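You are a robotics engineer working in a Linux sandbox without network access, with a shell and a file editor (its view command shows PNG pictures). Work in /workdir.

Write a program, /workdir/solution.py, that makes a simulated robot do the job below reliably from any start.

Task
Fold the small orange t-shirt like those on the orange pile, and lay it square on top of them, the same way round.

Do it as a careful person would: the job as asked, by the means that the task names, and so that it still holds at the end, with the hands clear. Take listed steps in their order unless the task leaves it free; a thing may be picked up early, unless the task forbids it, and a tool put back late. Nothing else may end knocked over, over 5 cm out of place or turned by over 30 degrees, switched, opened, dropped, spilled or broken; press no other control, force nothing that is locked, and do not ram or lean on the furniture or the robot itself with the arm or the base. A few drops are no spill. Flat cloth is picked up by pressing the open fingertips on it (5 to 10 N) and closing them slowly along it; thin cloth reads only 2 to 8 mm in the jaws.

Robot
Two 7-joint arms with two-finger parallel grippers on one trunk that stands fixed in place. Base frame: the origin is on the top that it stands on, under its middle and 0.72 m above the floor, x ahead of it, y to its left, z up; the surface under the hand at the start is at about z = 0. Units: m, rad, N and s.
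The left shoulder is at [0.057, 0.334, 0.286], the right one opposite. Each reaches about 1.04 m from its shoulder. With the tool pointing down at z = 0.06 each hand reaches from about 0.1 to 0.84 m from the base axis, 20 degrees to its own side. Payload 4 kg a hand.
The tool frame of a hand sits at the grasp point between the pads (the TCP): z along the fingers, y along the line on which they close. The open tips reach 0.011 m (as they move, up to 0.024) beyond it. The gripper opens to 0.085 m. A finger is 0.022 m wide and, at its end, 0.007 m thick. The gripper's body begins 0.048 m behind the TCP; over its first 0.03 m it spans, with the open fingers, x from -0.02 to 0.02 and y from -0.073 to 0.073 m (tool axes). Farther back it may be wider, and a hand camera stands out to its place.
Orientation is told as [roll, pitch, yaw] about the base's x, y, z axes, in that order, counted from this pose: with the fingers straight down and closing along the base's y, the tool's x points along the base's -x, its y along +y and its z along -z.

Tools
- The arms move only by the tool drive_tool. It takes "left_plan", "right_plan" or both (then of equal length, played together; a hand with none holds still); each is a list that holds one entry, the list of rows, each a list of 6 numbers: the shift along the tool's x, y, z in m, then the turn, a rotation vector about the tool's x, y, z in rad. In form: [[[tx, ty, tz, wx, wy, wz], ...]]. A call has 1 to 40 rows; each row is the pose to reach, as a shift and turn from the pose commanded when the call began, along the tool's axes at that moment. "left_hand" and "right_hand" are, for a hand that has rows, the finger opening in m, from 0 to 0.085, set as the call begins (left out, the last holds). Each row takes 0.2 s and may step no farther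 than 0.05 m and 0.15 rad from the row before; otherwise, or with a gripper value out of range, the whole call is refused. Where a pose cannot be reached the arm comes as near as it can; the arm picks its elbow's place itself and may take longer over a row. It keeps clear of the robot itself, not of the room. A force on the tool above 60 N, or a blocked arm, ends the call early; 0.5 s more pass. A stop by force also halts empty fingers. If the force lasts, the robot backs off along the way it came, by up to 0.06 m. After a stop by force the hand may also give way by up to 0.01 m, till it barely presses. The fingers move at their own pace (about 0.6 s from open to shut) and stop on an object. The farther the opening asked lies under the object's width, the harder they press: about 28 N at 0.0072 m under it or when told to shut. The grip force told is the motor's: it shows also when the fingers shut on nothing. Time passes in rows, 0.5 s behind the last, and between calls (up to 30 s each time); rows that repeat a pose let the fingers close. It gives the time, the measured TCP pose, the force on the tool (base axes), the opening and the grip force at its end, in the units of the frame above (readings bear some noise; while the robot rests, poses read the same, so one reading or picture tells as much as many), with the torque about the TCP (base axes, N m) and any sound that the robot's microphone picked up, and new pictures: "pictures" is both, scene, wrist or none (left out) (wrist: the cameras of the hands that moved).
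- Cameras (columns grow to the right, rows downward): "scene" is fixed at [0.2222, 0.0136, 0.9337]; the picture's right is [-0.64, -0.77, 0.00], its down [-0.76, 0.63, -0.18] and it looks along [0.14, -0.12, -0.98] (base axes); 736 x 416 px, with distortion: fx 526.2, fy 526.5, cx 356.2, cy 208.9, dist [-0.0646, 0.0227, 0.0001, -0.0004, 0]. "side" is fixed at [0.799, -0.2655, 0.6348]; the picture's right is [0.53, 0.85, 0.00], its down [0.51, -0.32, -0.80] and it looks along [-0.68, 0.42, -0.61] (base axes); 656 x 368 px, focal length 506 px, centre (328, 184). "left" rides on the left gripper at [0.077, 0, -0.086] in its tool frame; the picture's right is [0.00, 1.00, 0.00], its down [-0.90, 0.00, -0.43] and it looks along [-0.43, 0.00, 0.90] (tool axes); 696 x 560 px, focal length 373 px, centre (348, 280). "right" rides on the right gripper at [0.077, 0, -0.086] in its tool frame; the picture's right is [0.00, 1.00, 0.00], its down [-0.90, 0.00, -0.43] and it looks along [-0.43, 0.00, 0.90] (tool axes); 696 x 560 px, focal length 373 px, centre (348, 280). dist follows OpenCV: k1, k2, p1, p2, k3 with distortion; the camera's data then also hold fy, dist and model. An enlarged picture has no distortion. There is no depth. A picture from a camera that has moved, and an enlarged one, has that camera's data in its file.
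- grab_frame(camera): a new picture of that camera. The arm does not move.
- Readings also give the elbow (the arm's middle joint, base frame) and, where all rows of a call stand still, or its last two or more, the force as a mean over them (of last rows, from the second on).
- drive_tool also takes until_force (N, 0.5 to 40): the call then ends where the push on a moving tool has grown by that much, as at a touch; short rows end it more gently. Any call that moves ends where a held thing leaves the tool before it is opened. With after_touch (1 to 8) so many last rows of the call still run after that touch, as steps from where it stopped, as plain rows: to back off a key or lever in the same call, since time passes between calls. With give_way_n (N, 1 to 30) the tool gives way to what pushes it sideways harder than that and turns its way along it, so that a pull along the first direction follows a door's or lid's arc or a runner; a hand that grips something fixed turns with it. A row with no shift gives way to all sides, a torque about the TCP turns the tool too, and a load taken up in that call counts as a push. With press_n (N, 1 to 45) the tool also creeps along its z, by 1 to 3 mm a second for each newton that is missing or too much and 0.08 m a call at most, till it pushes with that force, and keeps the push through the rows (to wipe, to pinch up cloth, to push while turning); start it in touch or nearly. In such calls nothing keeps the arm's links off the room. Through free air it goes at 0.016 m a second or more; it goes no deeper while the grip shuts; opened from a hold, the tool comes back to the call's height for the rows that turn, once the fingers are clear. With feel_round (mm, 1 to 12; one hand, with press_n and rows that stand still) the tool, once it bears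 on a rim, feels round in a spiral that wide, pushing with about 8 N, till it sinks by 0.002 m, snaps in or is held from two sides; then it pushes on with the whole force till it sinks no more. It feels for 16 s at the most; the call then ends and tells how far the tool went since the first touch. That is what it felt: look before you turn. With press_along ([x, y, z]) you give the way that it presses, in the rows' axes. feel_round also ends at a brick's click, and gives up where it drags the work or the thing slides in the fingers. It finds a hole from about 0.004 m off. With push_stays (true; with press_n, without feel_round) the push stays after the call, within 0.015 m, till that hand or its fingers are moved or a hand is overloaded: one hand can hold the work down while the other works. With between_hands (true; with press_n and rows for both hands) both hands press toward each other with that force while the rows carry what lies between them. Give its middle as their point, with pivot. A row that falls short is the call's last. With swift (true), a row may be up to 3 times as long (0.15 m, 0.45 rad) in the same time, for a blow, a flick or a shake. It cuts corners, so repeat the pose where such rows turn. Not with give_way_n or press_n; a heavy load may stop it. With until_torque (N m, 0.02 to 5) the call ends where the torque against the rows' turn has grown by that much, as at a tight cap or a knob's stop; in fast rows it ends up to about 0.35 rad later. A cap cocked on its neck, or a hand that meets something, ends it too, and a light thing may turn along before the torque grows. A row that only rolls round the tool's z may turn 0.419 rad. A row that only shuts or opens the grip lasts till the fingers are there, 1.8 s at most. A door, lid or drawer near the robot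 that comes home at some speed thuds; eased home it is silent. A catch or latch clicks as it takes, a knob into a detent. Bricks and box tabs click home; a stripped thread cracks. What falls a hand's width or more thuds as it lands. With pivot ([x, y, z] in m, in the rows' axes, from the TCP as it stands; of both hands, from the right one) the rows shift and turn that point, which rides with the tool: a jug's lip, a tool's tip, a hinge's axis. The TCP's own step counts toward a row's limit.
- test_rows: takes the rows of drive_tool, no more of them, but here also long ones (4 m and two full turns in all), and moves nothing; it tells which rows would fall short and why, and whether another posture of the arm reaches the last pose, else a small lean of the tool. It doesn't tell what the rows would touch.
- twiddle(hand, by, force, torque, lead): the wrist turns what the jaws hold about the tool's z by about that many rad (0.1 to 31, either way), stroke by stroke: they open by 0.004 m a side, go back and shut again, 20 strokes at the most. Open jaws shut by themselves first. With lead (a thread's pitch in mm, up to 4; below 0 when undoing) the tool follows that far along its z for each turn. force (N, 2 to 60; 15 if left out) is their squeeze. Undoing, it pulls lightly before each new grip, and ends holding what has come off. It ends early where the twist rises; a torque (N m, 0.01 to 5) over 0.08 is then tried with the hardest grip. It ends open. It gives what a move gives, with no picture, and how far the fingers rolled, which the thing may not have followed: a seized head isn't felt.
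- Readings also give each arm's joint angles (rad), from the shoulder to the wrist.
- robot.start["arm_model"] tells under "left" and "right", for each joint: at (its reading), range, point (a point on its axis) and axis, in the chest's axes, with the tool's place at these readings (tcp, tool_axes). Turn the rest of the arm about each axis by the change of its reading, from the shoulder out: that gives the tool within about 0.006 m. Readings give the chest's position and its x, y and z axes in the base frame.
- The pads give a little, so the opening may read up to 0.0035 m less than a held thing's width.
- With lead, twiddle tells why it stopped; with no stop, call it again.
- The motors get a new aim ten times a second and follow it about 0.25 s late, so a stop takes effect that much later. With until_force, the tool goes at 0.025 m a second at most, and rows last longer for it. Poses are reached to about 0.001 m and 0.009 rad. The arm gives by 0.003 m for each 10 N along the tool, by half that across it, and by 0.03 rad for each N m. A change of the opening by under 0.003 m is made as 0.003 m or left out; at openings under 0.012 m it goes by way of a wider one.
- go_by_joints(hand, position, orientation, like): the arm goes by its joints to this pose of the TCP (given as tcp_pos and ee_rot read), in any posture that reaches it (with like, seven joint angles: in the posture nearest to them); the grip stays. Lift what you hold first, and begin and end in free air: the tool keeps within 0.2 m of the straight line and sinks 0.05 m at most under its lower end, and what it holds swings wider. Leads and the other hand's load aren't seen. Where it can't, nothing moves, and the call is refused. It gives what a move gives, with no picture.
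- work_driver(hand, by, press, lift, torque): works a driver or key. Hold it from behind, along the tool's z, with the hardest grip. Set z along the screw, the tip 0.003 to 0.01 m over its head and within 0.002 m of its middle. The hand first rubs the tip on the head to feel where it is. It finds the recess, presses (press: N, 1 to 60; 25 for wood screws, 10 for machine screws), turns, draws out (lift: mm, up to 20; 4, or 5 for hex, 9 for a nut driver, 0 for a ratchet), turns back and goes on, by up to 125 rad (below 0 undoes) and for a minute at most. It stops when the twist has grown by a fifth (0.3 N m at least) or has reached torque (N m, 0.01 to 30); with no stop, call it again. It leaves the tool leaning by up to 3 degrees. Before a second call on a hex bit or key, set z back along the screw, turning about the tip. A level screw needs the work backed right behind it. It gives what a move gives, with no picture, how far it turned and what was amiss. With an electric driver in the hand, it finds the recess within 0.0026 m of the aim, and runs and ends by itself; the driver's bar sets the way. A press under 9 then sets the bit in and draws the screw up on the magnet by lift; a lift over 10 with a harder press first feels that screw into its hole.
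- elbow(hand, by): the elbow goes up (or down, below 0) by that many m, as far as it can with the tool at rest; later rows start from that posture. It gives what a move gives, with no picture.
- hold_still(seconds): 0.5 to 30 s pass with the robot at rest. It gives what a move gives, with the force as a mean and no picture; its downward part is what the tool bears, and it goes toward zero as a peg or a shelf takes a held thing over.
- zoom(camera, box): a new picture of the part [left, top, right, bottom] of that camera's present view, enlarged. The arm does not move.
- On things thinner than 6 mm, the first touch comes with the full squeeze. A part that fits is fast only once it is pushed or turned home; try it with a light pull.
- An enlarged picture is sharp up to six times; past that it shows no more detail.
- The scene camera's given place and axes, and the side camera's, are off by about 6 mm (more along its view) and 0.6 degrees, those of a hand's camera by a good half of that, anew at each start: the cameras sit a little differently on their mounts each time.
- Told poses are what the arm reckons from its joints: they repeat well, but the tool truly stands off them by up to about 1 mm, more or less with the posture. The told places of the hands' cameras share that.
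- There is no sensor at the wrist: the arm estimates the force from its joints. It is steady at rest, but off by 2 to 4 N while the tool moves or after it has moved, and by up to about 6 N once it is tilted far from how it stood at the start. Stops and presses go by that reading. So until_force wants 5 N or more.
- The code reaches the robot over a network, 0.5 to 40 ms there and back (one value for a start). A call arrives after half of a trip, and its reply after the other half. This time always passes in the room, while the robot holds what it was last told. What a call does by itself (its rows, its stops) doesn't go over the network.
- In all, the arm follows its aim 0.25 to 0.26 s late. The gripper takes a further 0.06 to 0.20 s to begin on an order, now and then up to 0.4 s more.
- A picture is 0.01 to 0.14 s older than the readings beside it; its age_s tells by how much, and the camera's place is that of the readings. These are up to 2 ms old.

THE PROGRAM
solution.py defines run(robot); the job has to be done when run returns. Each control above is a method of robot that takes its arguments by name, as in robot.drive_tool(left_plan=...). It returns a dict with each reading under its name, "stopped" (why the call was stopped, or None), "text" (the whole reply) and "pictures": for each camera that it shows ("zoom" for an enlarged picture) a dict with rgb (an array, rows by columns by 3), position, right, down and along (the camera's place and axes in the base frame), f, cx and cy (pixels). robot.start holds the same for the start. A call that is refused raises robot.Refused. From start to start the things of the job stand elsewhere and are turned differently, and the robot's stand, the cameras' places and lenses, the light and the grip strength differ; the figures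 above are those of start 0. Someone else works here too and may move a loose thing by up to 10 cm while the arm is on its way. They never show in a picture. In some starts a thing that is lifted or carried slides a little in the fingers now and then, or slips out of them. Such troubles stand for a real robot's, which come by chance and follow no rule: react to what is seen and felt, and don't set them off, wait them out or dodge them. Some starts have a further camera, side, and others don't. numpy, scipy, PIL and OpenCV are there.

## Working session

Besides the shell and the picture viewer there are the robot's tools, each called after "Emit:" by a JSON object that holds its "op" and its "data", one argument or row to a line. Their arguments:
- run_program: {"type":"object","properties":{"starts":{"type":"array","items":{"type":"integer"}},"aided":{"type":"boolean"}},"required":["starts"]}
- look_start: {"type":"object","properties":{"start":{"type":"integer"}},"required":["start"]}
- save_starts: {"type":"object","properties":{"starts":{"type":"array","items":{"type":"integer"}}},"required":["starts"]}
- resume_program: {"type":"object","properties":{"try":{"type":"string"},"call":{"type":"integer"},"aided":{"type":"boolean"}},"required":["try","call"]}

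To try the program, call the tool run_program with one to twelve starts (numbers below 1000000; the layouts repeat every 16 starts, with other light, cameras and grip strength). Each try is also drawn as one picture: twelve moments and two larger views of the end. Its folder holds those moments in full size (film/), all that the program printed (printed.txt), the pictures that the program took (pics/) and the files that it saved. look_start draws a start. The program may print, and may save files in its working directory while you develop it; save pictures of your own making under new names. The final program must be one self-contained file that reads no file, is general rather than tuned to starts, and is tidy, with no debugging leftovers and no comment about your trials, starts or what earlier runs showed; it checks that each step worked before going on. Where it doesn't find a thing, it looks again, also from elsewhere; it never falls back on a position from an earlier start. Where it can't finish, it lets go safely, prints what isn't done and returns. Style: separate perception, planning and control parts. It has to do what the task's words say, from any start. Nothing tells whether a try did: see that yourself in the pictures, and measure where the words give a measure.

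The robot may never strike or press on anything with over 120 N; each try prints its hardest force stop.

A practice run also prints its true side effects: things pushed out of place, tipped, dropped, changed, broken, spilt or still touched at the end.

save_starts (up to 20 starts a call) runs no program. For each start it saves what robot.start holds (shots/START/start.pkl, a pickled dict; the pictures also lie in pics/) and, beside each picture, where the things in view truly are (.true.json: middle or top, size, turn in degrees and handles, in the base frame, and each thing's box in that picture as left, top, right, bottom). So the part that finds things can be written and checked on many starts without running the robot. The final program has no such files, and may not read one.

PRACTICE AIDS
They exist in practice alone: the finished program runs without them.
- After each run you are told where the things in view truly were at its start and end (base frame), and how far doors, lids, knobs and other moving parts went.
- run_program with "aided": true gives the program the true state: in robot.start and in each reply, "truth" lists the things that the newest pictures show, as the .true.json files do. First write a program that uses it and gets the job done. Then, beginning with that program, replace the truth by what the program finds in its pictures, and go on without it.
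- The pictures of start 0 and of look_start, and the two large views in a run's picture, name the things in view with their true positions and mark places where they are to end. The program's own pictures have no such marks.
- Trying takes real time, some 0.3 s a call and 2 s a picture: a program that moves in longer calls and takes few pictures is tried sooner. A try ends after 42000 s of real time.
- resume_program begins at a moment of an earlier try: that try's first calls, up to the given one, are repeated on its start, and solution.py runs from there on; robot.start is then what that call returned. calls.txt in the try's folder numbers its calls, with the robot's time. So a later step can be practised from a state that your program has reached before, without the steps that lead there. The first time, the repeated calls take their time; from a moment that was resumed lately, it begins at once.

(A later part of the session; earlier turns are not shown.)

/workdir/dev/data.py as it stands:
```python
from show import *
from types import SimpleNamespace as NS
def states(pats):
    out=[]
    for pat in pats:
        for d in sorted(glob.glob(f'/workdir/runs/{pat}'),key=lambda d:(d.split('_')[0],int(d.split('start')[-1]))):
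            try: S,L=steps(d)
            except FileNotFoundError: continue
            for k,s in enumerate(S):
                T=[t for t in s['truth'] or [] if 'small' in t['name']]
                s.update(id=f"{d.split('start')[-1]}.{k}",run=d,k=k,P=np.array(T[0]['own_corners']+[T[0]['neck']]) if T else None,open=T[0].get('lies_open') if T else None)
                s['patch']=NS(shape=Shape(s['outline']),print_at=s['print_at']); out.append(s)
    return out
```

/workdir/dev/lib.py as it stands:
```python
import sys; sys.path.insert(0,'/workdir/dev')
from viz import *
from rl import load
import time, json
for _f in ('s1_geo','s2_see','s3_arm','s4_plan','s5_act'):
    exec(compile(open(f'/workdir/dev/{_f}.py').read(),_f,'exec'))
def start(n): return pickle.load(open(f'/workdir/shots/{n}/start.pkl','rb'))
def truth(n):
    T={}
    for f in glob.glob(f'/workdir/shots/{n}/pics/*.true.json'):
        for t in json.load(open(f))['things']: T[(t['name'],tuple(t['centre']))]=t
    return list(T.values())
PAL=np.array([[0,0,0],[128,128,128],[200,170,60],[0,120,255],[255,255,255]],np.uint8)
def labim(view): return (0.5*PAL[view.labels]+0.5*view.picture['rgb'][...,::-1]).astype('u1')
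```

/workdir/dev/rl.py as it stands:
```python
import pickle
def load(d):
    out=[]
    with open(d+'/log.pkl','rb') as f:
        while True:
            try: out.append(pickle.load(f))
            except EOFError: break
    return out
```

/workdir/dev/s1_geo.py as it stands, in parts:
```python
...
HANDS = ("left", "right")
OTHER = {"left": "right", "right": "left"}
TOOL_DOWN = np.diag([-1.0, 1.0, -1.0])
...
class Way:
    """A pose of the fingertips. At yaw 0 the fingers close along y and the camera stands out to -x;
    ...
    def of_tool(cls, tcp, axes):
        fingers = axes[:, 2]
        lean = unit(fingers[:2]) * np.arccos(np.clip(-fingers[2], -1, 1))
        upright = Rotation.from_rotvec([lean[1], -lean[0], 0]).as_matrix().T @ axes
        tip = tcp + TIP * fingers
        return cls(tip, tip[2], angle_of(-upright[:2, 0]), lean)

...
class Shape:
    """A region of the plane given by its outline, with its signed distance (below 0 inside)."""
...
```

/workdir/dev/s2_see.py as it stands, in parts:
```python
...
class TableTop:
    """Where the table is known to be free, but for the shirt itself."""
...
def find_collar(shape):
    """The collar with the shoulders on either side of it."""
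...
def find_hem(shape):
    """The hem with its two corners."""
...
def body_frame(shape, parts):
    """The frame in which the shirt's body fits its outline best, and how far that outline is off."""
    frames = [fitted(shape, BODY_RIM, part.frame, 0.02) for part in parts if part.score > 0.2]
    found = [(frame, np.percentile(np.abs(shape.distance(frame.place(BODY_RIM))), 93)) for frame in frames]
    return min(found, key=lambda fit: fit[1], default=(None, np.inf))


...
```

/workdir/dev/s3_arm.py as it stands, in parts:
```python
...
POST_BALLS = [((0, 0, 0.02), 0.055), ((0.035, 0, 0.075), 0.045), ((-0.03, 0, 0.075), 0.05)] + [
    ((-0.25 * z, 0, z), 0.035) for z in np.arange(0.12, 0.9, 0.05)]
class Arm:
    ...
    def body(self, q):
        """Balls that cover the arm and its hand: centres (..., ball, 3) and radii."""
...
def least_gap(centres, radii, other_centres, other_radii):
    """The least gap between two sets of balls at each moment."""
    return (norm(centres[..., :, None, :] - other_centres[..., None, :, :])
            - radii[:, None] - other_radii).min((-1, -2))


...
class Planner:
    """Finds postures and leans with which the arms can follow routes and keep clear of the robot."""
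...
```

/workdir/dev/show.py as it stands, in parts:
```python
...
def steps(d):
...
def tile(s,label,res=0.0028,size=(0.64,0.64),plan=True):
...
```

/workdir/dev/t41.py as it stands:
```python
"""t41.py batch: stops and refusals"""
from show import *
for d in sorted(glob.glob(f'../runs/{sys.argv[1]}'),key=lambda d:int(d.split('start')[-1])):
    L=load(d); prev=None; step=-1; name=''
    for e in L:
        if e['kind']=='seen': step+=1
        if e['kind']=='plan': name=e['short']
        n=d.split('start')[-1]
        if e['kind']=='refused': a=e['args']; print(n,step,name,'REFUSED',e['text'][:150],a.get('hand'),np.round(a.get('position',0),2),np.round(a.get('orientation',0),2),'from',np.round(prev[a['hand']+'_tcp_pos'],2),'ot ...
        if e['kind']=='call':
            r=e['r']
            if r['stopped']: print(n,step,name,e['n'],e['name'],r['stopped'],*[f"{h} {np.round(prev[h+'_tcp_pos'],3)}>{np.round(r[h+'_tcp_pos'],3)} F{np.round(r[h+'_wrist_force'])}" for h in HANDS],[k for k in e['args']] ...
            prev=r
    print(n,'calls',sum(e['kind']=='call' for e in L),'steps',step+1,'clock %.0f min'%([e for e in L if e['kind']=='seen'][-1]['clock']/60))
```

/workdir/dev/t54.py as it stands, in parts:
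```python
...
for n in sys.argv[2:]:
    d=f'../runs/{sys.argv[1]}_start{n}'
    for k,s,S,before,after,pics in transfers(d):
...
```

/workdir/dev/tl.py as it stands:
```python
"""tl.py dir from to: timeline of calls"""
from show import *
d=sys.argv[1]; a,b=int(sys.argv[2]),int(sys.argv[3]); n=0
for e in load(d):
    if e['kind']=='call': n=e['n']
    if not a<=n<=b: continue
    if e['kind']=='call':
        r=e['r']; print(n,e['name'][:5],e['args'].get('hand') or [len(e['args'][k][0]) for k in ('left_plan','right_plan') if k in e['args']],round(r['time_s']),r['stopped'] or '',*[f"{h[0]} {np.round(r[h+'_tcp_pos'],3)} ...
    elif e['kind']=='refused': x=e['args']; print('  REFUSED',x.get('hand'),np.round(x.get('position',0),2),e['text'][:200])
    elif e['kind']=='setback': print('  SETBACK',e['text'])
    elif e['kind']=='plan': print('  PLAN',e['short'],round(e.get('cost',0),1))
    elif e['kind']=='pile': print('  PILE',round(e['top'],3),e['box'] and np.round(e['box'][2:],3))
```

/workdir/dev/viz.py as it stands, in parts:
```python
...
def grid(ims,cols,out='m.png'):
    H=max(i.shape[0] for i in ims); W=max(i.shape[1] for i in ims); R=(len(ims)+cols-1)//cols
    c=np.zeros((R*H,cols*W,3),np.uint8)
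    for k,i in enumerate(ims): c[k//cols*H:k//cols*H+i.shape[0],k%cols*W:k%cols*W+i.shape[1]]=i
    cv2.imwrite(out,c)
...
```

View /workdir/m.png

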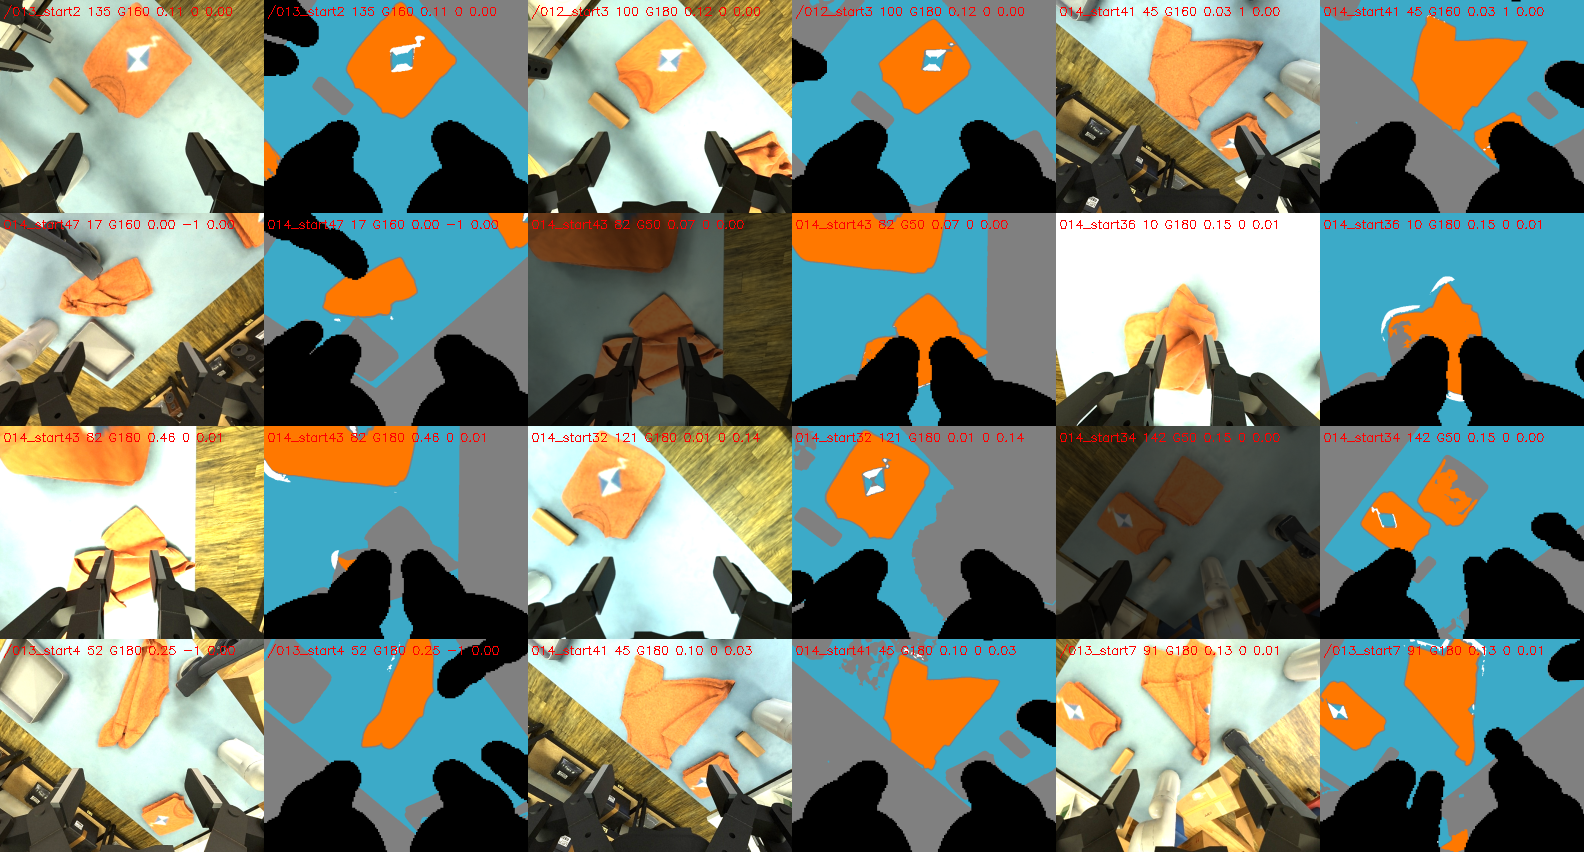

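```bash
cd /workdir/dev; export OMP_NUM_THREADS=1 OPENBLAS_NUM_THREADS=1; python t41.py '014*' | grep -v calls | awk '!s[$1 $2 $3 substr($0,length($0)-140,60)]++' | cut -c1-330 | awk '{c[$1]++; if (c[$1]<=7) print}'
```

```text
33 2 ends REFUSED it found no way there; nothing moved right [ 0.35 -0.46  0.3 ] [ 0.    0.   -0.42] from [0.29 0.01 0.17] other [ 0.03 -0.24  0.17] dq [-2.4 -0.1 -1.2  0.   0.2  0.3 -0.1]
33 2 ends REFUSED it found no way there; nothing moved right [ 0.05 -0.26  0.34] [-0.04 -0.04 -0.78] from [ 0.15 -0.14  0.35] other [0.35 0.46 0.3 ] dq [ 0.  -0.4 -0.1  0.2 -0.1  0.2 -0.1]
33 2 ends REFUSED it found no way there; nothing moved right [ 0.05 -0.26  0.34] [-0.06  0.    0.  ] from [ 0.16 -0.14  0.35] other [0.35 0.46 0.3 ] dq [ 0.1 -0.4 -0.1  0.2 -0.1  0.3  0.6]
37 2 ends 42 drive_tool stopped in row 1 (left hand): the held thing left the tool; the commanded pose is now the measured one left [0.04  0.209 0.029]>[0.041 0.21  0.03 ] F[-1. -0.  6.] right [ 0.362 -0.1    0.025]>[ 0.362 -0.1    0.025] F[-0. -0.  1.] ['right_plan']
37 4 collar REFUSED it found no way there; nothing moved left [ 0.04 -0.24  0.17] [ 0.   -0.36 -0.27] from [0.35 0.46 0.3 ] other [ 0.32 -0.32  0.17] dq [ 1.7  0.7 -0.5 -0.5  0.5 -0.1  2.1]
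37 7 fold a side in REFUSED it found no way there; nothing moved right [ 0.39 -0.45  0.17] [0.   0.   2.52] from [ 0.35 -0.46  0.3 ] other [ 0.16 -0.24  0.17] dq [-0.5  0.3 -0.7  0.2  0.1 -0.4 -0.4]
37 8 fold a side in REFUSED it found no way there; nothing moved right [ 0.39 -0.45  0.17] [0.   0.   2.52] from [ 0.35 -0.46  0.3 ] other [ 0.16 -0.24  0.17] dq [-0.8  0.3 -1.   0.2  0.3 -0.4 -0.6]
37 9 fold a side in REFUSED it found no way there; nothing moved left [ 0.16 -0.24  0.17] [0.   0.   2.52] from [ 0.36 -0.14  0.47] other [ 0.39 -0.45  0.17] dq [ 0.5  0.3  0.2  0.4 -0.1 -0.4 -0.5]
37 9 fold a side in REFUSED it found no way there; nothing moved left [ 0.16 -0.24  0.17] [0.   0.   2.52] from [0.35 0.45 0.3 ] other [ 0.39 -0.45  0.17] dq [ 1.4  0.7 -0.3 -0.6 -0.1 -0.1 -0.7]
37 10 fold a side in REFUSED it found no way there; nothing moved left [ 0.16 -0.24  0.17] [0.   0.   2.52] from [ 0.35 -0.15  0.47] other [ 0.35 -0.46  0.3 ] dq [ 0.2  0.3 -0.3  0.5  0.1 -0.5 -0.6]
43 2 ends REFUSED it found no way there; nothing moved left [0.41 0.07 0.17] [0.   0.   2.78] from [0.35 0.45 0.3 ] other [0.01 0.22 0.17] dq [ 1.   0.5 -0.2 -0.1  0.3 -0.3 -0.5]
43 2 ends REFUSED it found no way there; nothing moved right [ 0.35 -0.45  0.3 ] [ 0.    0.   -1.56] from [0.01 0.22 0.17] other [0.35 0.45 0.3 ] dq [-1.4 -0.8  1.2  0.6 -0.7 -0.   1.4]
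43 3 ends REFUSED it found no way there; nothing moved left [0.41 0.06 0.17] [0.   0.   2.78] from [0.35 0.46 0.3 ] other [0.01 0.22 0.17] dq [ 0.8  0.6 -0.6 -0.1  0.5 -0.2 -0.8]
43 4 ends REFUSED it found no way there; nothing moved left [0.41 0.06 0.17] [0.   0.   2.78] from [0.35 0.46 0.3 ] other [0.01 0.22 0.17] dq [ 1.4  0.4  0.4 -0.1 -0.  -0.3 -0.2]
43 5 ends REFUSED it found no way there; nothing moved right [0.01 0.22 0.17] [ 0.    0.   -0.35] from [ 0.35 -0.45  0.3 ] other [0.35 0.46 0.3 ] dq [ 1.1  0.8 -1.5 -0.6  0.7  0.  -1.4]
43 5 ends REFUSED it found no way there; nothing moved left [0.41 0.07 0.17] [ 0.    0.   -0.35] from [0.35 0.46 0.3 ] other [0.01 0.22 0.17] dq [ 0.7  0.7 -0.8 -0.1  0.7 -0.1  2.2]
43 6 ends REFUSED it found no way there; nothing moved left [0.41 0.06 0.17] [ 0.    0.   -0.36] from [0.35 0.46 0.3 ] other [0.01 0.22 0.17] dq [ 0.9  0.5 -0.4 -0.1  0.4 -0.2  2.5]
46 17 off REFUSED it found no way there; nothing moved left [0.35 0.46 0.3 ] [ 0.    0.   -1.42] from [-0.   -0.18  0.17] other [ 0.35 -0.45  0.3 ] dq [-1.3 -0.7  1.1  0.4 -0.5  0.1  1.3]
47 3 collar REFUSED it found no way there; nothing moved right [ 0.35 -0.45  0.3 ] [ 0.    0.   -0.94] from [0.33 0.31 0.17] other [0.06 0.22 0.17] dq [-0.9 -1.   1.   1.2 -0.4 -0.2  0.5]
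```

```bash
cd /workdir/dev; export OMP_NUM_THREADS=1 OPENBLAS_NUM_THREADS=1; cat > t59.py <<'E'
"""gaps of accepted and refused joint moves"""
from show import *
rows=[]
for d in sorted(glob.glob('../runs/01[1234]_*')):
    L=load(d); st=[e for e in L if e['kind']=='start'][0]['r']; P=Planner(st,TableTop()); prev=st
    for e in L:
        if e['kind'] in('call','refused') and e['name']=='go_by_joints':
            a=e['args']; h=a['hand']; q0=np.array(prev[h+'_joint angles']); q1=np.array(a['like']); A=P.arms[h]; ob=P.arms[OTHER[h]].body(np.array(prev[OTHER[h]+'_joint angles']))
            c,r=A.body(q0+np.linspace(0,1,21)[:,None]*(q1-q0)); np_=len(POST_BALLS)
            post=least_gap(c[:,2:],r[2:],P.fixed[0][:np_],P.fixed[1][:np_]); sh=least_gap(c[:,4:],r[4:],P.fixed[0][np_:],P.fixed[1][np_:]); oth=least_gap(c,r,*ob)
            rows.append((e['kind']=='refused',d[-11:],h[0],*[(x[0],x.min(),x[-1]) for x in (post,sh,oth)],np.round(a['position'],2)))
        if e['kind']=='call': prev=e['r']
seen=set()
for r in rows:
    key=(r[1],r[2],tuple(np.round(np.array(r[3:6]).ravel()*60)))
    if r[0] and key not in seen: seen.add(key); print(r[1],r[2],*[(np.array(x)*1000).round().astype(int) for x in r[3:6]],r[6])
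ok=np.array([r[3:6] for r in rows if not r[0]]); print(len(ok))
for i,n in enumerate(('post','shoulder','other')):
    for j,m in enumerate(('start','min','end')): print(n,m,(np.sort(ok[:,i,j])[[0,1,2,4,8,16,32]]*1000).round())
E
python t59.py
```

```text
Traceback (most recent call last):
  File "/workdir/dev/t59.py", line 5, in <module>
    L=load(d); st=[e for e in L if e['kind']=='start'][0]['r']; P=Planner(st,TableTop()); prev=st
  File "/workdir/dev/rl.py", line 4, in load
    with open(d+'/log.pkl','rb') as f:
         ~~~~^^^^^^^^^^^^^^^^^^^
FileNotFoundError: [Errno 2] No such file or directory: '../runs/011_start4/log.pkl'
```

```bash
cd /workdir/dev; export OMP_NUM_THREADS=1 OPENBLAS_NUM_THREADS=1; sed -i "s#for d in sorted(glob.glob('../runs/01\[1234\]_\*')):#for d in sorted(x[:-8] for x in glob.glob('../runs/01[1234]_*/log.pkl')):#" t59.py; python t59.py
```

```text
/012_start1 r [120 120 308] [ 35  35 207] [ 31  31 554] [ 0.35 -0.45  0.3 ]
/012_start3 l [297 211 211] [66 24 24] [502 448 449] [0.1  0.28 0.34]
/012_start3 l [286 209 211] [219  24  24] [531 416 449] [0.1  0.28 0.34]
/013_start0 l [312 249 249] [238 238 316] [27 27 64] [0.34 0.   0.17]
013_start15 r [183 131 131] [278   4   4] [163   7   7] [0.17 0.35 0.17]
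013_start15 r [299 131 131] [218   4   4] [541   7   7] [0.17 0.35 0.17]
/013_start7 l [310 112 112] [209  -6   2] [558   3  18] [-0.01 -0.24  0.17]
014_start33 r [203 203 379] [255 180 180] [15 15 80] [ 0.35 -0.46  0.3 ]
014_start33 r [151 137 155] [144  30  30] [328 328 436] [ 0.05 -0.26  0.34]
014_start33 r [311 155 155] [207  30  30] [559 411 436] [ 0.05 -0.26  0.34]
014_start33 r [150 121 153] [145  31  31] [327 327 435] [ 0.05 -0.26  0.34]
014_start33 r [310 147 153] [207  31  31] [559 387 435] [ 0.05 -0.26  0.34]
014_start33 r [152 137 185] [143  27  27] [329 329 473] [ 0.05 -0.26  0.34]
014_start33 r [311 181 185] [208  27  27] [559 427 473] [ 0.05 -0.26  0.34]
014_start37 l [312  43  43] [217  -2   3] [566  32  67] [ 0.04 -0.24  0.17]
014_start37 r [311 311 388] [238 238 248] [30 22 30] [ 0.39 -0.45  0.17]
014_start37 r [311 311 404] [238 238 242] [29 24 41] [ 0.39 -0.45  0.17]
014_start37 l [262 140 140] [331  17  17] [204  64  78] [ 0.16 -0.24  0.17]
014_start37 l [312 140 140] [238  17  17] [642  78  78] [ 0.16 -0.24  0.17]
014_start37 l [240 181 181] [314  17  17] [173  60  88] [ 0.16 -0.24  0.17]
014_start37 l [311 181 181] [238  17  17] [628  87  88] [ 0.16 -0.24  0.17]
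014_start37 l [219  60  60] [314  17  17] [174  60  88] [ 0.16 -0.24  0.17]
014_start37 l [310  60  60] [238  17  17] [627  86  88] [ 0.16 -0.24  0.17]
014_start37 l [220 218 218] [314  16  16] [174  60  88] [ 0.15 -0.24  0.17]
014_start37 l [311 218 218] [238  16  16] [627  88  88] [ 0.15 -0.24  0.17]
014_start37 l [202 202 218] [314  16  16] [173  68  88] [ 0.15 -0.24  0.17]
014_start37 l [203 117 117] [314  16  16] [173  60  87] [ 0.15 -0.24  0.17]
014_start37 l [310 117 117] [238  16  16] [626  85  87] [ 0.15 -0.24  0.17]
014_start37 l [203 181 181] [314  17  17] [174  60  88] [ 0.15 -0.24  0.17]
014_start37 r [467 452 452] [182 180 182] [87 78 78] [ 0.39 -0.45  0.17]
014_start37 l [199  60  60] [315  17  17] [175  60  88] [ 0.16 -0.24  0.17]
014_start37 r [470 451 451] [182 180 185] [88 61 61] [ 0.39 -0.45  0.17]
014_start37 l [218 117 117] [313  17  17] [173  61  89] [ 0.16 -0.24  0.17]
014_start37 r [472 411 411] [182 173 182] [90 44 44] [ 0.39 -0.45  0.17]
014_start37 l [269 181 181] [314  17  17] [173  60  89] [ 0.16 -0.24  0.17]
014_start37 l [249  60  60] [315  16  16] [174  60  89] [ 0.16 -0.24  0.17]
014_start37 r [472 381 381] [183 165 182] [89 25 25] [ 0.39 -0.45  0.17]
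014_start37 r [472 381 381] [183 165 182] [89 25 25] [ 0.39 -0.45  0.17]
014_start43 l [316 316 321] [238 238 322] [27 27 46] [0.41 0.07 0.17]
014_start43 r [124 124 311] [ 11  11 210] [ 26  22 563] [ 0.35 -0.45  0.3 ]
014_start43 l [316 316 321] [239 239 321] [29 29 69] [0.41 0.06 0.17]
014_start43 l [315 305 305] [239 239 324] [27 25 25] [0.41 0.06 0.17]
014_start43 r [310 123 123] [210  12  12] [562  23  28] [0.01 0.22 0.17]
014_start43 l [315 292 292] [240 239 279] [28 28 79] [0.41 0.07 0.17]
014_start43 l [315 293 293] [239 239 282] [27 27 57] [0.41 0.06 0.17]
014_start46 l [ 87  87 311] [ 48  48 208] [ 63  54 554] [0.35 0.46 0.3 ]
014_start47 r [237 237 312] [111 111 192] [ 93  93 294] [ 0.35 -0.45  0.3 ]
2232
post start [24. 28. 29. 37. 44. 55. 66.]
post min [-43.  12.  12.  23.  27.  35.  49.]
post end [23. 23. 27. 28. 39. 53. 68.]
shoulder start [ 3.  3.  4. 10. 13. 18. 23.]
shoulder min [-12.  -8.  -4.   3.   5.  12.  17.]
shoulder end [ 3.  9. 10. 11. 15. 20. 28.]
other start [ 2.  7.  7. 16. 21. 24. 27.]
other min [-26. -10.   1.   2.   6.  15.  22.]
other end [ 7. 10. 11. 15. 22. 25. 28.]
```

```bash
cd /workdir/dev; export OMP_NUM_THREADS=1 OPENBLAS_NUM_THREADS=1; cat > t60.py <<'E'
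"""calls that fell short"""
from show import *
for d in sorted(x[:-8] for x in glob.glob(f'../runs/{sys.argv[1]}/log.pkl')):
    L=load(d); st=[e for e in L if e['kind']=='start'][0]['r']; P=Planner(st,TableTop()); calls=[]; name=''
    for e in L:
        if e['kind']=='call': calls.append(e)
        if e['kind']=='plan': name=e['short']; cost=e.get('cost')
        if e['kind']=='setback' and ('through' in e['text'] or 'did not get' in e['text']):
            print(d[-11:],name,round(cost,1),e['text'],e['n'])
            for c in calls[-4:]:
                r=c['r']; J={h:np.array(r[h+'_joint angles']) for h in HANDS}; B={h:P.arms[h].body(J[h]) for h in HANDS}
                print('   ',c['n'],[len(c['args'][k][0]) for k in ('left_plan','right_plan') if k in c['args']],r['stopped'] or '',*[f"{h[0]} {np.round(r[h+'_tcp_pos'],2)} lim{np.round(np.minimum(J[h]-P.arms[h].limits[:,0],P.arms[h].limits[:,1]-J[h]).min(),2)}q{np.minimum(J[h]-P.arms[h].limits[:,0],P.arms[h].limits[:,1]-J[h]).argmin()+1} fix{1000*least_gap(B[h][0][2:],B[h][1][2:],*P.fixed):.0f}" for h in HANDS],'gap%.0f'%(1000*least_gap(*B['left'],*B['right'])),[k for k in r if 'short' in k or 'note' in k])
E
python t60.py '01[234]*'; python -c "
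from lib import *
print(np.array(start(0)['arm_model']['left']['range']))"; grep -n -i -E "short|reach|near" ../runs/014_start47/calls.txt | head -5; head -c 600 ../runs/014_start47/calls.txt
```

```text
/012_start1 ends 6.5 the arms did not get through 172
    169 [2, 2]  l [0.03 0.16 0.03] lim0.12q4 fix37 r [ 0.42 -0.1   0.03] lim0.61q4 fix242 gap167 []
    170 [20, 20]  l [-0.03 -0.02  0.41] lim0.42q6 fix14 r [ 0.32 -0.36  0.41] lim0.43q6 fix222 gap180 []
    171 [16, 16]  l [0.03 0.16 0.06] lim0.06q4 fix47 r [ 0.42 -0.1   0.05] lim0.63q4 fix242 gap206 []
    172 [5, 5]  l [0.03 0.16 0.17] lim0.22q4 fix74 r [ 0.42 -0.1   0.17] lim0.76q4 fix243 gap204 []
/012_start3 tip 0.8 the arms did not get through 168
    165 [2]  l [0.35 0.45 0.3 ] lim0.67q1 fix239 r [0.29 0.23 0.03] lim0.68q7 fix143 gap124 []
    166 [27]  l [0.35 0.45 0.3 ] lim0.67q1 fix239 r [0.24 0.28 0.52] lim0.62q7 fix231 gap24 []
    167 [12]  l [0.35 0.45 0.3 ] lim0.67q1 fix239 r [0.29 0.23 0.06] lim0.66q7 fix141 gap119 []
    168 [5]  l [0.35 0.45 0.3 ] lim0.67q1 fix239 r [0.28 0.23 0.17] lim0.68q7 fix141 gap99 []
/012_start3 tip 7.1 the fingers did not get down to the cloth 177
    174 [1]  l [0.35 0.45 0.3 ] lim0.67q1 fix239 r [0.27 0.36 0.17] lim0.29q7 fix69 gap51 []
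    175 [6]  l [0.35 0.45 0.3 ] lim0.67q1 fix239 r [0.26 0.37 0.05] lim0.36q7 fix59 gap69 []
    176 [5] stopped in row 5 (right hand): the held thing left the tool; the commanded pose is now the measured one l [0.35 0.45 0.3 ] lim0.67q1 fix239 r [0.26 0.37 0.15] lim0.3q7 fix63 gap60 []
    177 [3]  l [0.35 0.45 0.3 ] lim0.67q1 fix239 r [0.26 0.37 0.17] lim0.28q7 fix69 gap51 []
014_start33 ends 15.1 the arms did not get through 37
    34 [2, 2]  l [ 0.03 -0.24  0.03] lim0.77q7 fix-0 r [0.29 0.01 0.03] lim0.64q4 fix130 gap38 []
    35 [24, 24]  l [ 0.03 -0.24  0.13] lim0.46q7 fix1 r [0.29 0.01 0.17] lim0.2q7 fix198 gap37 []
    36 [3, 3]  l [ 0.03 -0.24  0.06] lim0.66q7 fix5 r [0.29 0.01 0.06] lim0.3q7 fix138 gap18 []
    37 [5, 5]  l [ 0.03 -0.24  0.17] lim0.65q7 fix3 r [0.29 0.01 0.17] lim0.25q7 fix203 gap15 []
014_start47 lay it on the pile 9.7 the arms did not get through 111
    108 [2, 2]  l [0.17 0.12 0.03] lim0.15q4 fix14 r [0.3  0.16 0.03] lim0.94q4 fix193 gap42 []
    109 [23, 23]  l [0.13 0.3  0.34] lim0.38q6 fix24 r [0.26 0.29 0.33] lim0.55q6 fix136 gap18 []
    110 [11, 11]  l [0.16 0.13 0.06] lim0.1q4 fix63 r [0.3  0.17 0.06] lim1.04q6 fix186 gap38 []
    111 [5, 5]  l [0.16 0.13 0.17] lim0.24q4 fix87 r [0.3  0.17 0.17] lim0.79q6 fix186 gap38 []
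[[-3.05433  3.05433]
 [-2.19911  2.19911]
 [-3.05433  3.05433]
 [ 0.03491  2.53073]
 [-3.05433  3.05433]
 [-2.04204  2.04204]
 [-3.05433  3.05433]]
1 4.9 s go_by_joints
2 7.6 s go_by_joints
3 8.3 s drive_tool
4 9.7 s drive_tool
5 10.4 s drive_tool
6 15.5 s go_by_joints
7 16.2 s drive_tool
8 22.1 s go_by_joints
9 23.5 s drive_tool
10 25.3 s drive_tool
11 26.2 s drive_tool
12 32.9 s drive_tool
13 38.3 s drive_tool
14 40.7 s drive_tool
15 45.0 s go_by_joints
16 49.4 s go_by_joints
17 50.1 s drive_tool
18 54.1 s go_by_joints
19 57.3 s go_by_joints
20 58.6 s drive_tool
21 61.5 s go_by_joints
22 62.2 s drive_tool
23 68.1 s go_by_joints
24 69.5 s drive_tool
25 71.3 s drive_tool
26 73.1 s drive_tool
27 79.4 s drive_tool
28 84.9 s drive_tool
29 88
```

```bash
cd /workdir/dev; export OMP_NUM_THREADS=1 OPENBLAS_NUM_THREADS=1; cat > t61.py <<'E'
"""t61.py dir call: commanded end against reached end"""
from show import *
L=load(sys.argv[1]); C={e['n']:e for e in L if e['kind']=='call'}
for n in map(int,sys.argv[2:]):
  e,p=C[n],C[n-1]['r']; print(n,e['r']['time_s']-p['time_s'],[k for k in e['r'] if not k.startswith(('left','right'))])
  for h in HANDS:
    if h+'_plan' not in e['args']: continue
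    ax=Rotation.from_euler('xyz',p[h+'_ee_rot']).as_matrix()@TOOL_DOWN; rows=np.array(e['args'][h+'_plan'][0])
    W=[Way.of_tool(p[h+'_tcp_pos']+ax@r[:3],ax@Rotation.from_rotvec(r[3:]).as_matrix()) for r in rows]; r=e['r']
    now=Way.of_tool(np.array(r[h+'_tcp_pos']),Rotation.from_euler('xyz',r[h+'_ee_rot']).as_matrix()@TOOL_DOWN)
    for w in W[-7::2]+[now]: print('  ',h,w.tip.round(3),round(w.yaw,2),w.lean.round(2))
    print('   q',np.round(r[h+'_joint angles'],2),'F',np.round(r[h+'_wrist_force']))
E
python t61.py ../runs/014_start47 109; python t61.py ../runs/012_start1 170;  python t61.py ../runs/012_start3 166; python tl.py ../runs/014_start47 0 400 | grep -E "PILE|PLAN|SETBACK" | tr '\n' ';' | cut -c1-900; ls ../runs/014_start47 | head -20
```

```text
109 4.0 ['stopped', 'time_s', 'chest position', 'chest axes', 'truth']
   left [0.121 0.462 0.318] 2.29 [ 0.06 -0.05]
   left [0.121 0.514 0.319] 2.06 [ 0.   -0.05]
   left [0.124 0.56  0.319] 1.83 [ 0.   -0.02]
   left [0.127 0.606 0.319] 1.6 [0.   0.01]
   left [0.133 0.303 0.312] 2.96 [0.12 0.11]
   q [ 1.25 -0.62  0.04  2.15  0.18  1.67 -1.02] F [ 1. -4.  0.]
   right [0.204 0.368 0.318] 2.29 [-0.15  0.43]
   right [0.182 0.4   0.318] 2.06 [-0.12  0.49]
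   right [0.156 0.439 0.319] 1.83 [-0.15  0.58]
   right [0.131 0.477 0.319] 1.6 [-0.18  0.67]
   right [0.25  0.293 0.31 ] 2.86 [-0.32  0.32]
   q [ 1.05  0.74 -0.01  0.79 -0.42  1.49 -1.34] F [-1.  3. -1.]
170 4.100000000000023 ['stopped', 'time_s', 'chest position', 'chest axes', 'truth']
   left [-0.003  0.044  0.376] 2.48 [-0. -0.]
   left [-0.025 -0.013  0.384] 2.44 [-0. -0.]
   left [-0.046 -0.071  0.384] 2.4 [-0. -0.]
   left [-0.067 -0.128  0.384] 2.36 [-0. -0.]
   left [-0.029 -0.02   0.384] 2.44 [-0. -0.]
   q [ 1.14  0.18 -0.83  1.4   0.13  1.62 -1.25] F [1. 0. 2.]
   right [ 0.372 -0.251  0.376] -0.66 [0. 0.]
   right [ 0.339 -0.324  0.384] -0.7 [0. 0.]
   right [ 0.305 -0.396  0.384] -0.74 [0. 0.]
   right [ 0.271 -0.468  0.384] -0.78 [0. 0.]
   right [ 0.321 -0.36   0.383] -0.73 [0. 0.]
   q [ 0.18 -0.13  0.26  1.66  0.03  1.61  2.49] F [-1.  3.  2.]
166 3.2000000000000455 ['stopped', 'time_s', 'chest position', 'chest axes', 'truth']
   right [0.434 0.032 0.562] 2.35 [0.33 0.33]
   right [ 0.484 -0.034  0.562] 2.44 [0.38 0.26]
   right [ 0.533 -0.1    0.561] 2.53 [0.43 0.19]
   right [ 0.583 -0.166  0.561] 2.62 [0.48 0.12]
   right [0.238 0.293 0.495] 1.98 [0.11 0.56]
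   q [ 1.22  0.43 -0.08  0.79 -0.02  1.36 -2.44] F [-0. -0. -0.]
  PILE 0.032 [0.178 0.224 0.004];  PLAN tip 0.7;  PLAN tip 0.7;  PLAN ends 12.6;  PLAN collar 34.5;  PLAN fold a side in 5.9;  PLAN fold a side in 0.6;  PLAN fold the hem up 1.4;  PILE 0.033 [0.18  0.22  0.003];  PLAN lay it on the pile 9.7;  SETBACK the arms did not get through;  PLAN tip 1.6;  PLAN tip 0.5;  PLAN ends 12.2;  PLAN tip 4.2;  PLAN tip 0.4;  PLAN ends 9.5;
calls.txt
film
film.png
log.pkl
pics
printed.txt
solution.py
```

```bash
cd /workdir/dev; export OMP_NUM_THREADS=1 OPENBLAS_NUM_THREADS=1; cat t24.py; cat t42.py; cat t33.py; python - <<'E'
from show import *
S,L=steps('../runs/014_start47'); s=S[7]; 
for h,r in s['routes'].items(): print(h); print(r.round(2))
sh=Shape(S[4]['outline']); f,m=body_frame(sh,(find_collar(sh),find_hem(sh))); print(f.origin,np.degrees(f.angle))
E
```

```text
from t42 import *
import glob
for n in sys.argv[1:]:
    d=[d for d in (f'../runs/{b}_start{n}' for b in ('014','013','012')) if os.path.exists(d)]
    if d: S,L=steps(d[0]); job,s=job_from(d[0],[k for k,s in enumerate(S) if s['angle'] is None and 'free' in s][-1])
    else: r,job=real(int(n))
    t=time.time(); S=sorted(job.folder.sites(),key=lambda s:s.cost)
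    print(n,'%.0fs'%(time.time()-t),len(S),*[f"{np.degrees(s.frame.angle):.0f}°{np.round(s.frame.origin,2)} {s.cost:.1f};" for s in S[:5]],'angles',sorted({round(np.degrees(s.frame.angle)) for s in S}),flush=True)
from t34 import *
def mapim(job,s,extra=()):
    im=np.repeat((job.table.to_rim>0)[...,None]*np.uint8(160),3,2); px=lambda p:((np.asarray(p)[...,:2]-MAP_CORNER)/CELL)[...,::-1].astype('i4')
    cv2.polylines(im,[px(s['outline'])],True,(0,120,255),2); cv2.polylines(im,[px(job.pile.box.rim())],True,(0,0,255),2)
    for g in np.arange(-.8,.9,.2): cv2.line(im,*map(tuple,px([[g,-.9],[g,.9]]).tolist()),(0,90,0)); cv2.line(im,*map(tuple,px([[-.4,g],[.9,g]]).tolist()),(0,90,0))
    for c,r in zip(*job.planner.fixed):
        if c[2]<.1: cv2.circle(im,tuple(px(c).tolist()),int(r/CELL),(255,0,0),1)
    for P,col in extra: cv2.polylines(im,[px(P)],False,col,2)
    return np.ascontiguousarray(im[::-1,::-1][150:560,80:760])
if __name__=='__main__':
    job,s=job_from('../runs/013_start15',6); sh=Shape(s['outline']); sites=job.folder.sites()
    print([(round(x.cost,1),np.degrees(x.frame.angle).round(),x.frame.origin.round(2)) for x in sites])
    for kind,part in (('collar',find_collar(sh)),('hem',find_hem(sh))):
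        print(kind,round(part.score,2),part.spots.round(2).tolist())
        C=sorted(lay_candidates(final_hold(kind,part,True),sh.middle,job.planner,job.hands.joints,sites),key=lambda c:c.cost)
        for c in C[:3]: print('  cand %.1f'%c.cost,{h:r[-1].tip[:2].round(2).tolist() for h,r in c.routes.items()}); why(job.planner,c.routes,job.hands.joints)
    a=mapim(job,s,[(x.frame.place(PATTERN),(0,255,0)) for x in sites[:2]])
    job,s=job_from('../runs/013_start11',4); print('clear',job.table.clearance(np.array([[.284,-.354]])),s['cost'],s['routes']['right'][-1].round(2))
    b=mapim(job,s,[(r[:,:2],(255,0,255)) for r in s['routes'].values()])
    e=[e for e in s['calls'] if e['n']==57][0]; c=cv2.imdecode(e['pics']['right']['jpg'],1)
    grid([a,b,c],3,'/workdir/m.png')
from t23 import *
from data import states
def job_at(s):
    n=int(s['run'].split('start')[-1]); L=load(s['run']); st=start(n) if os.path.exists(f'/workdir/shots/{n}') else None
    class R: pass
    r=R(); r.start={**[e for e in L if e['kind']=='start'][0]['r'],'pictures':{}}; job=Job(r)
    job.table.update(np.where(np.unpackbits(s['free'])[:650*900].reshape(650,900)>0,TABLE,THING))
    e=[e for e in L if e['kind']=='pile' and e['box']][0]; from types import SimpleNamespace as NS
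    job.pile=NS(top=e['top'],print_at=e['print_at'],box=Box(Shape(e['outline']),e['box'][1])); job.find_pile=lambda:None
    job.hands.reading=[e for e in L if e['kind']=='call' and e['n']<=s['n']][-1]['r']; job.angle=s['angle']
    return job
if __name__=='__main__':
  for s in states(['012*']):
    if s['id'] in sys.argv[1:]:
        job=job_at(s); best=job.planner.best
        def spy(c,j):
            p=best(c,j)
            if not p: [why(job.planner,x.routes,j) for x in c]
            return p
        job.planner.best=spy
        b=Box(s['patch'].shape,job.angle); print(s['id'],'box %.3f %.3f filled %.2f out %.3f'%(b.width,b.length,b.filled,b.sticks_out),b.frame.origin.round(2),np.degrees(b.frame.angle).round())
        name,plan=job.next_fold(s['patch']); print('  ->',name,plan and plan.cost)
right
[[ 0.3   0.15  0.    3.43 -0.03  0.1 ]
 [ 0.29  0.18  0.08  3.43 -0.18 -0.12]
 [ 0.28  0.22  0.22  3.43 -0.24  0.  ]
 [ 0.26  0.28  0.31  2.97 -0.36  0.3 ]
 [ 0.23  0.34  0.31  2.52 -0.18  0.36]
 [ 0.18  0.4   0.31  2.06 -0.12  0.48]
 [ 0.13  0.48  0.31  1.6  -0.18  0.66]
 [ 0.13  0.48  0.28  1.6  -0.12  0.6 ]
 [ 0.17  0.48  0.26  1.6   0.    0.6 ]
 [ 0.22  0.48  0.24  1.6   0.18  0.54]
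 [ 0.28  0.48  0.2   1.6   0.24  0.54]
 [ 0.36  0.48  0.13  1.6   0.3   0.54]
 [ 0.39  0.49  0.09  1.6   0.18  0.6 ]
 [ 0.4   0.49  0.07  1.6   0.24  0.6 ]]
left
[[ 0.18  0.12  0.    3.43  0.49  0.25]
 [ 0.17  0.14  0.08  3.43  0.24  0.18]
 [ 0.16  0.19  0.22  3.43  0.24  0.12]
 [ 0.13  0.3   0.31  2.97  0.12  0.12]
 [ 0.12  0.41  0.31  2.52  0.12 -0.06]
 [ 0.12  0.51  0.31  2.06  0.   -0.06]
 [ 0.13  0.61  0.31  1.6   0.    0.  ]
 [ 0.13  0.61  0.28  1.6   0.    0.  ]
 [ 0.17  0.61  0.26  1.6   0.    0.  ]
 [ 0.22  0.61  0.24  1.6   0.    0.  ]
 [ 0.28  0.61  0.2   1.6   0.    0.  ]
 [ 0.36  0.61  0.13  1.6   0.    0.  ]
 [ 0.39  0.61  0.09  1.6   0.    0.  ]
 [ 0.39  0.61  0.07  1.6   0.    0.  ]]
[0.17187233 0.34381631] -166.49078620462566
```

```bash
cd /workdir/dev; export OMP_NUM_THREADS=1 OPENBLAS_NUM_THREADS=1; for n in 32 33 34 36 37 38 40 41 43 44 46 47; do echo -n "$n: "; python tl.py ../runs/014_start$n 0 400 | grep -E "PLAN|SETBACK" | sed 's/  PLAN //; s/  SETBACK the /!/; s/fold a side in/S/; s/fold the hem up/H/; s/lay it on the pile/T/' | cut -c1-22 | tr '\n' ';' | cut -c1-420; echo; done; cat > sq.py <<'E'
"""sq.py batch n:a-b ...: tiles of these steps"""
from show import *
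ims=[]
for a in sys.argv[2:]:
    n,r=a.split(':'); lo,hi=map(int,r.split('-')); S,L=steps(f'../runs/{sys.argv[1]}_start{n}')
    for k in range(lo,min(hi+1,len(S))):
        s=S[k]; sh=Shape(s['outline']); c,h=find_collar(sh),find_hem(sh); f,m=body_frame(sh,(c,h))
        im=tile(s,f"{n}.{k} {s.get('short','').replace('fold ','').replace('the ','').replace('lay it ','')[:8]}{' !' if 'setback' in s else ''}",res=.0024)
        cv2.putText(im,f"c{c.score:.2f} h{h.score:.2f} m{min(m,1)*1000:.0f} A{sh.area*1000:.0f}{' P' if s['print_at'] is not None else ''}",(3,im.shape[0]-5),0,.45,(0,0,0),3); cv2.putText(im,f"c{c.score:.2f} h{h.score:.2f} m{min(m,1)*1000:.0f} A{sh.area*1000:.0f}{' P' if s['print_at'] is not None else ''}",(3,im.shape[0]-5),0,.45,(255,255,255),1); ims.append(im)
grid(ims,6,'/workdir/m.png')
E
python sq.py 014 32:2-7 41:2-7 36:2-7 46:2-7
```

```text
32: tip 0.1;tip 0.1;ends 5.5;collar 31.9;collar 4.4;hem 5.4;S 0.1;S 0.1;H 2.1;T 0.7;

33: tip 0.1;tip 0.3;ends 15.1;!arms did not get thro;!right arm found no wa;!right arm found no wa;!right arm found no wa;!right arm found no wa;tip 0.4;ends 7.0;tip 0.1;tip 0.1;ends 8.2;tip 0.4;tip 0.2;

34: tip 0.3;tip 0.3;ends 6.9;collar 10.2;S 4.4;S 1.7;H 0.5;!pile was not found;tip 0.2;tip 0.2;ends 13.7;collar 7.7;!shirt has been moved;collar 7.8;S 0.2;S 0.2;H 2.7;!pinch caught too litt;H 1.6;!pile was not found;T 1.2;off 0;

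36: tip 0.3;tip 0.2;ends 14.6;tip 0.2;ends 11.7;collar 21.4;hem 4.3;S 0.1;S 0.2;H 5.2;T 1.7;

37: tip 8.1;tip 0.3;ends 13.2;collar 29.3;collar 29.6;!left arm found no way;hem 32.2;hem 35.5;S 0.8;!right arm found no wa;S 4.4;!right arm found no wa;S 4.4;!left arm found no way;S 4.2;!left arm found no way;S 4.3;!left arm found no way;S 2.3;!left arm found no way;S 4.4;!left arm found no way;S 4.4;!left arm found no way;S 4.3;!left arm found no way;S 4.3;!right arm found no wa;S 4.3;!left arm found no way;S 4.4;!lef

38: tip 0.2;tip 0.2;ends 8.4;tip 0.2;ends 8.6;collar 7.8;S 2.3;S 0.2;H 1.0;T 1.3;

40: tip 0.5;tip 0.5;ends 9.8;tip 0.4;ends 9.3;collar 10.2;S 0.1;S 0.2;H 2.7;T 0.8;

41: tip 0.5;tip 0.2;ends 12.4;collar 12.1;collar 7.0;hem 8.0;S 2.3;S 0.1;H 1.0;T 3.3;

43: tip 0.2;tip 0.2;ends 6.8;!left arm found no way;ends 6.7;!left arm found no way;ends 6.9;!left arm found no way;ends 6.6;!left arm found no way;ends 7.2;!left arm found no way;ends 6.4;!left arm found no way;ends 5.4;tip 0.2;ends 6.6;collar 9.2;S 2.2;S 0.3;H 0.3;tip 0.3;tip 5.5;ends 3.8;tip 0.1;

44: tip 0.5;tip 0.1;ends 7.1;tip 0.9;ends 6.0;collar 5.1;S 0.1;S 0.1;H 1.1;T 0.7;

46: tip 0.9;tip 0.2;ends 10.6;tip 0.2;ends 7.7;collar 7.7;S 2.2;S 0.1;H 1.6;tip 0.3;tip 0.3;ends 12.8;collar 8.3;S 1.9;S 0.1;H 0.7;T 1.3;off 0;

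47: tip 0.7;tip 0.7;ends 12.6;collar 34.5;S 5.9;S 0.6;H 1.4;T 9.7;!arms did not get thro;tip 1.6;tip 0.5;ends 12.2;tip 4.2;tip 0.4;ends 9.5;
```

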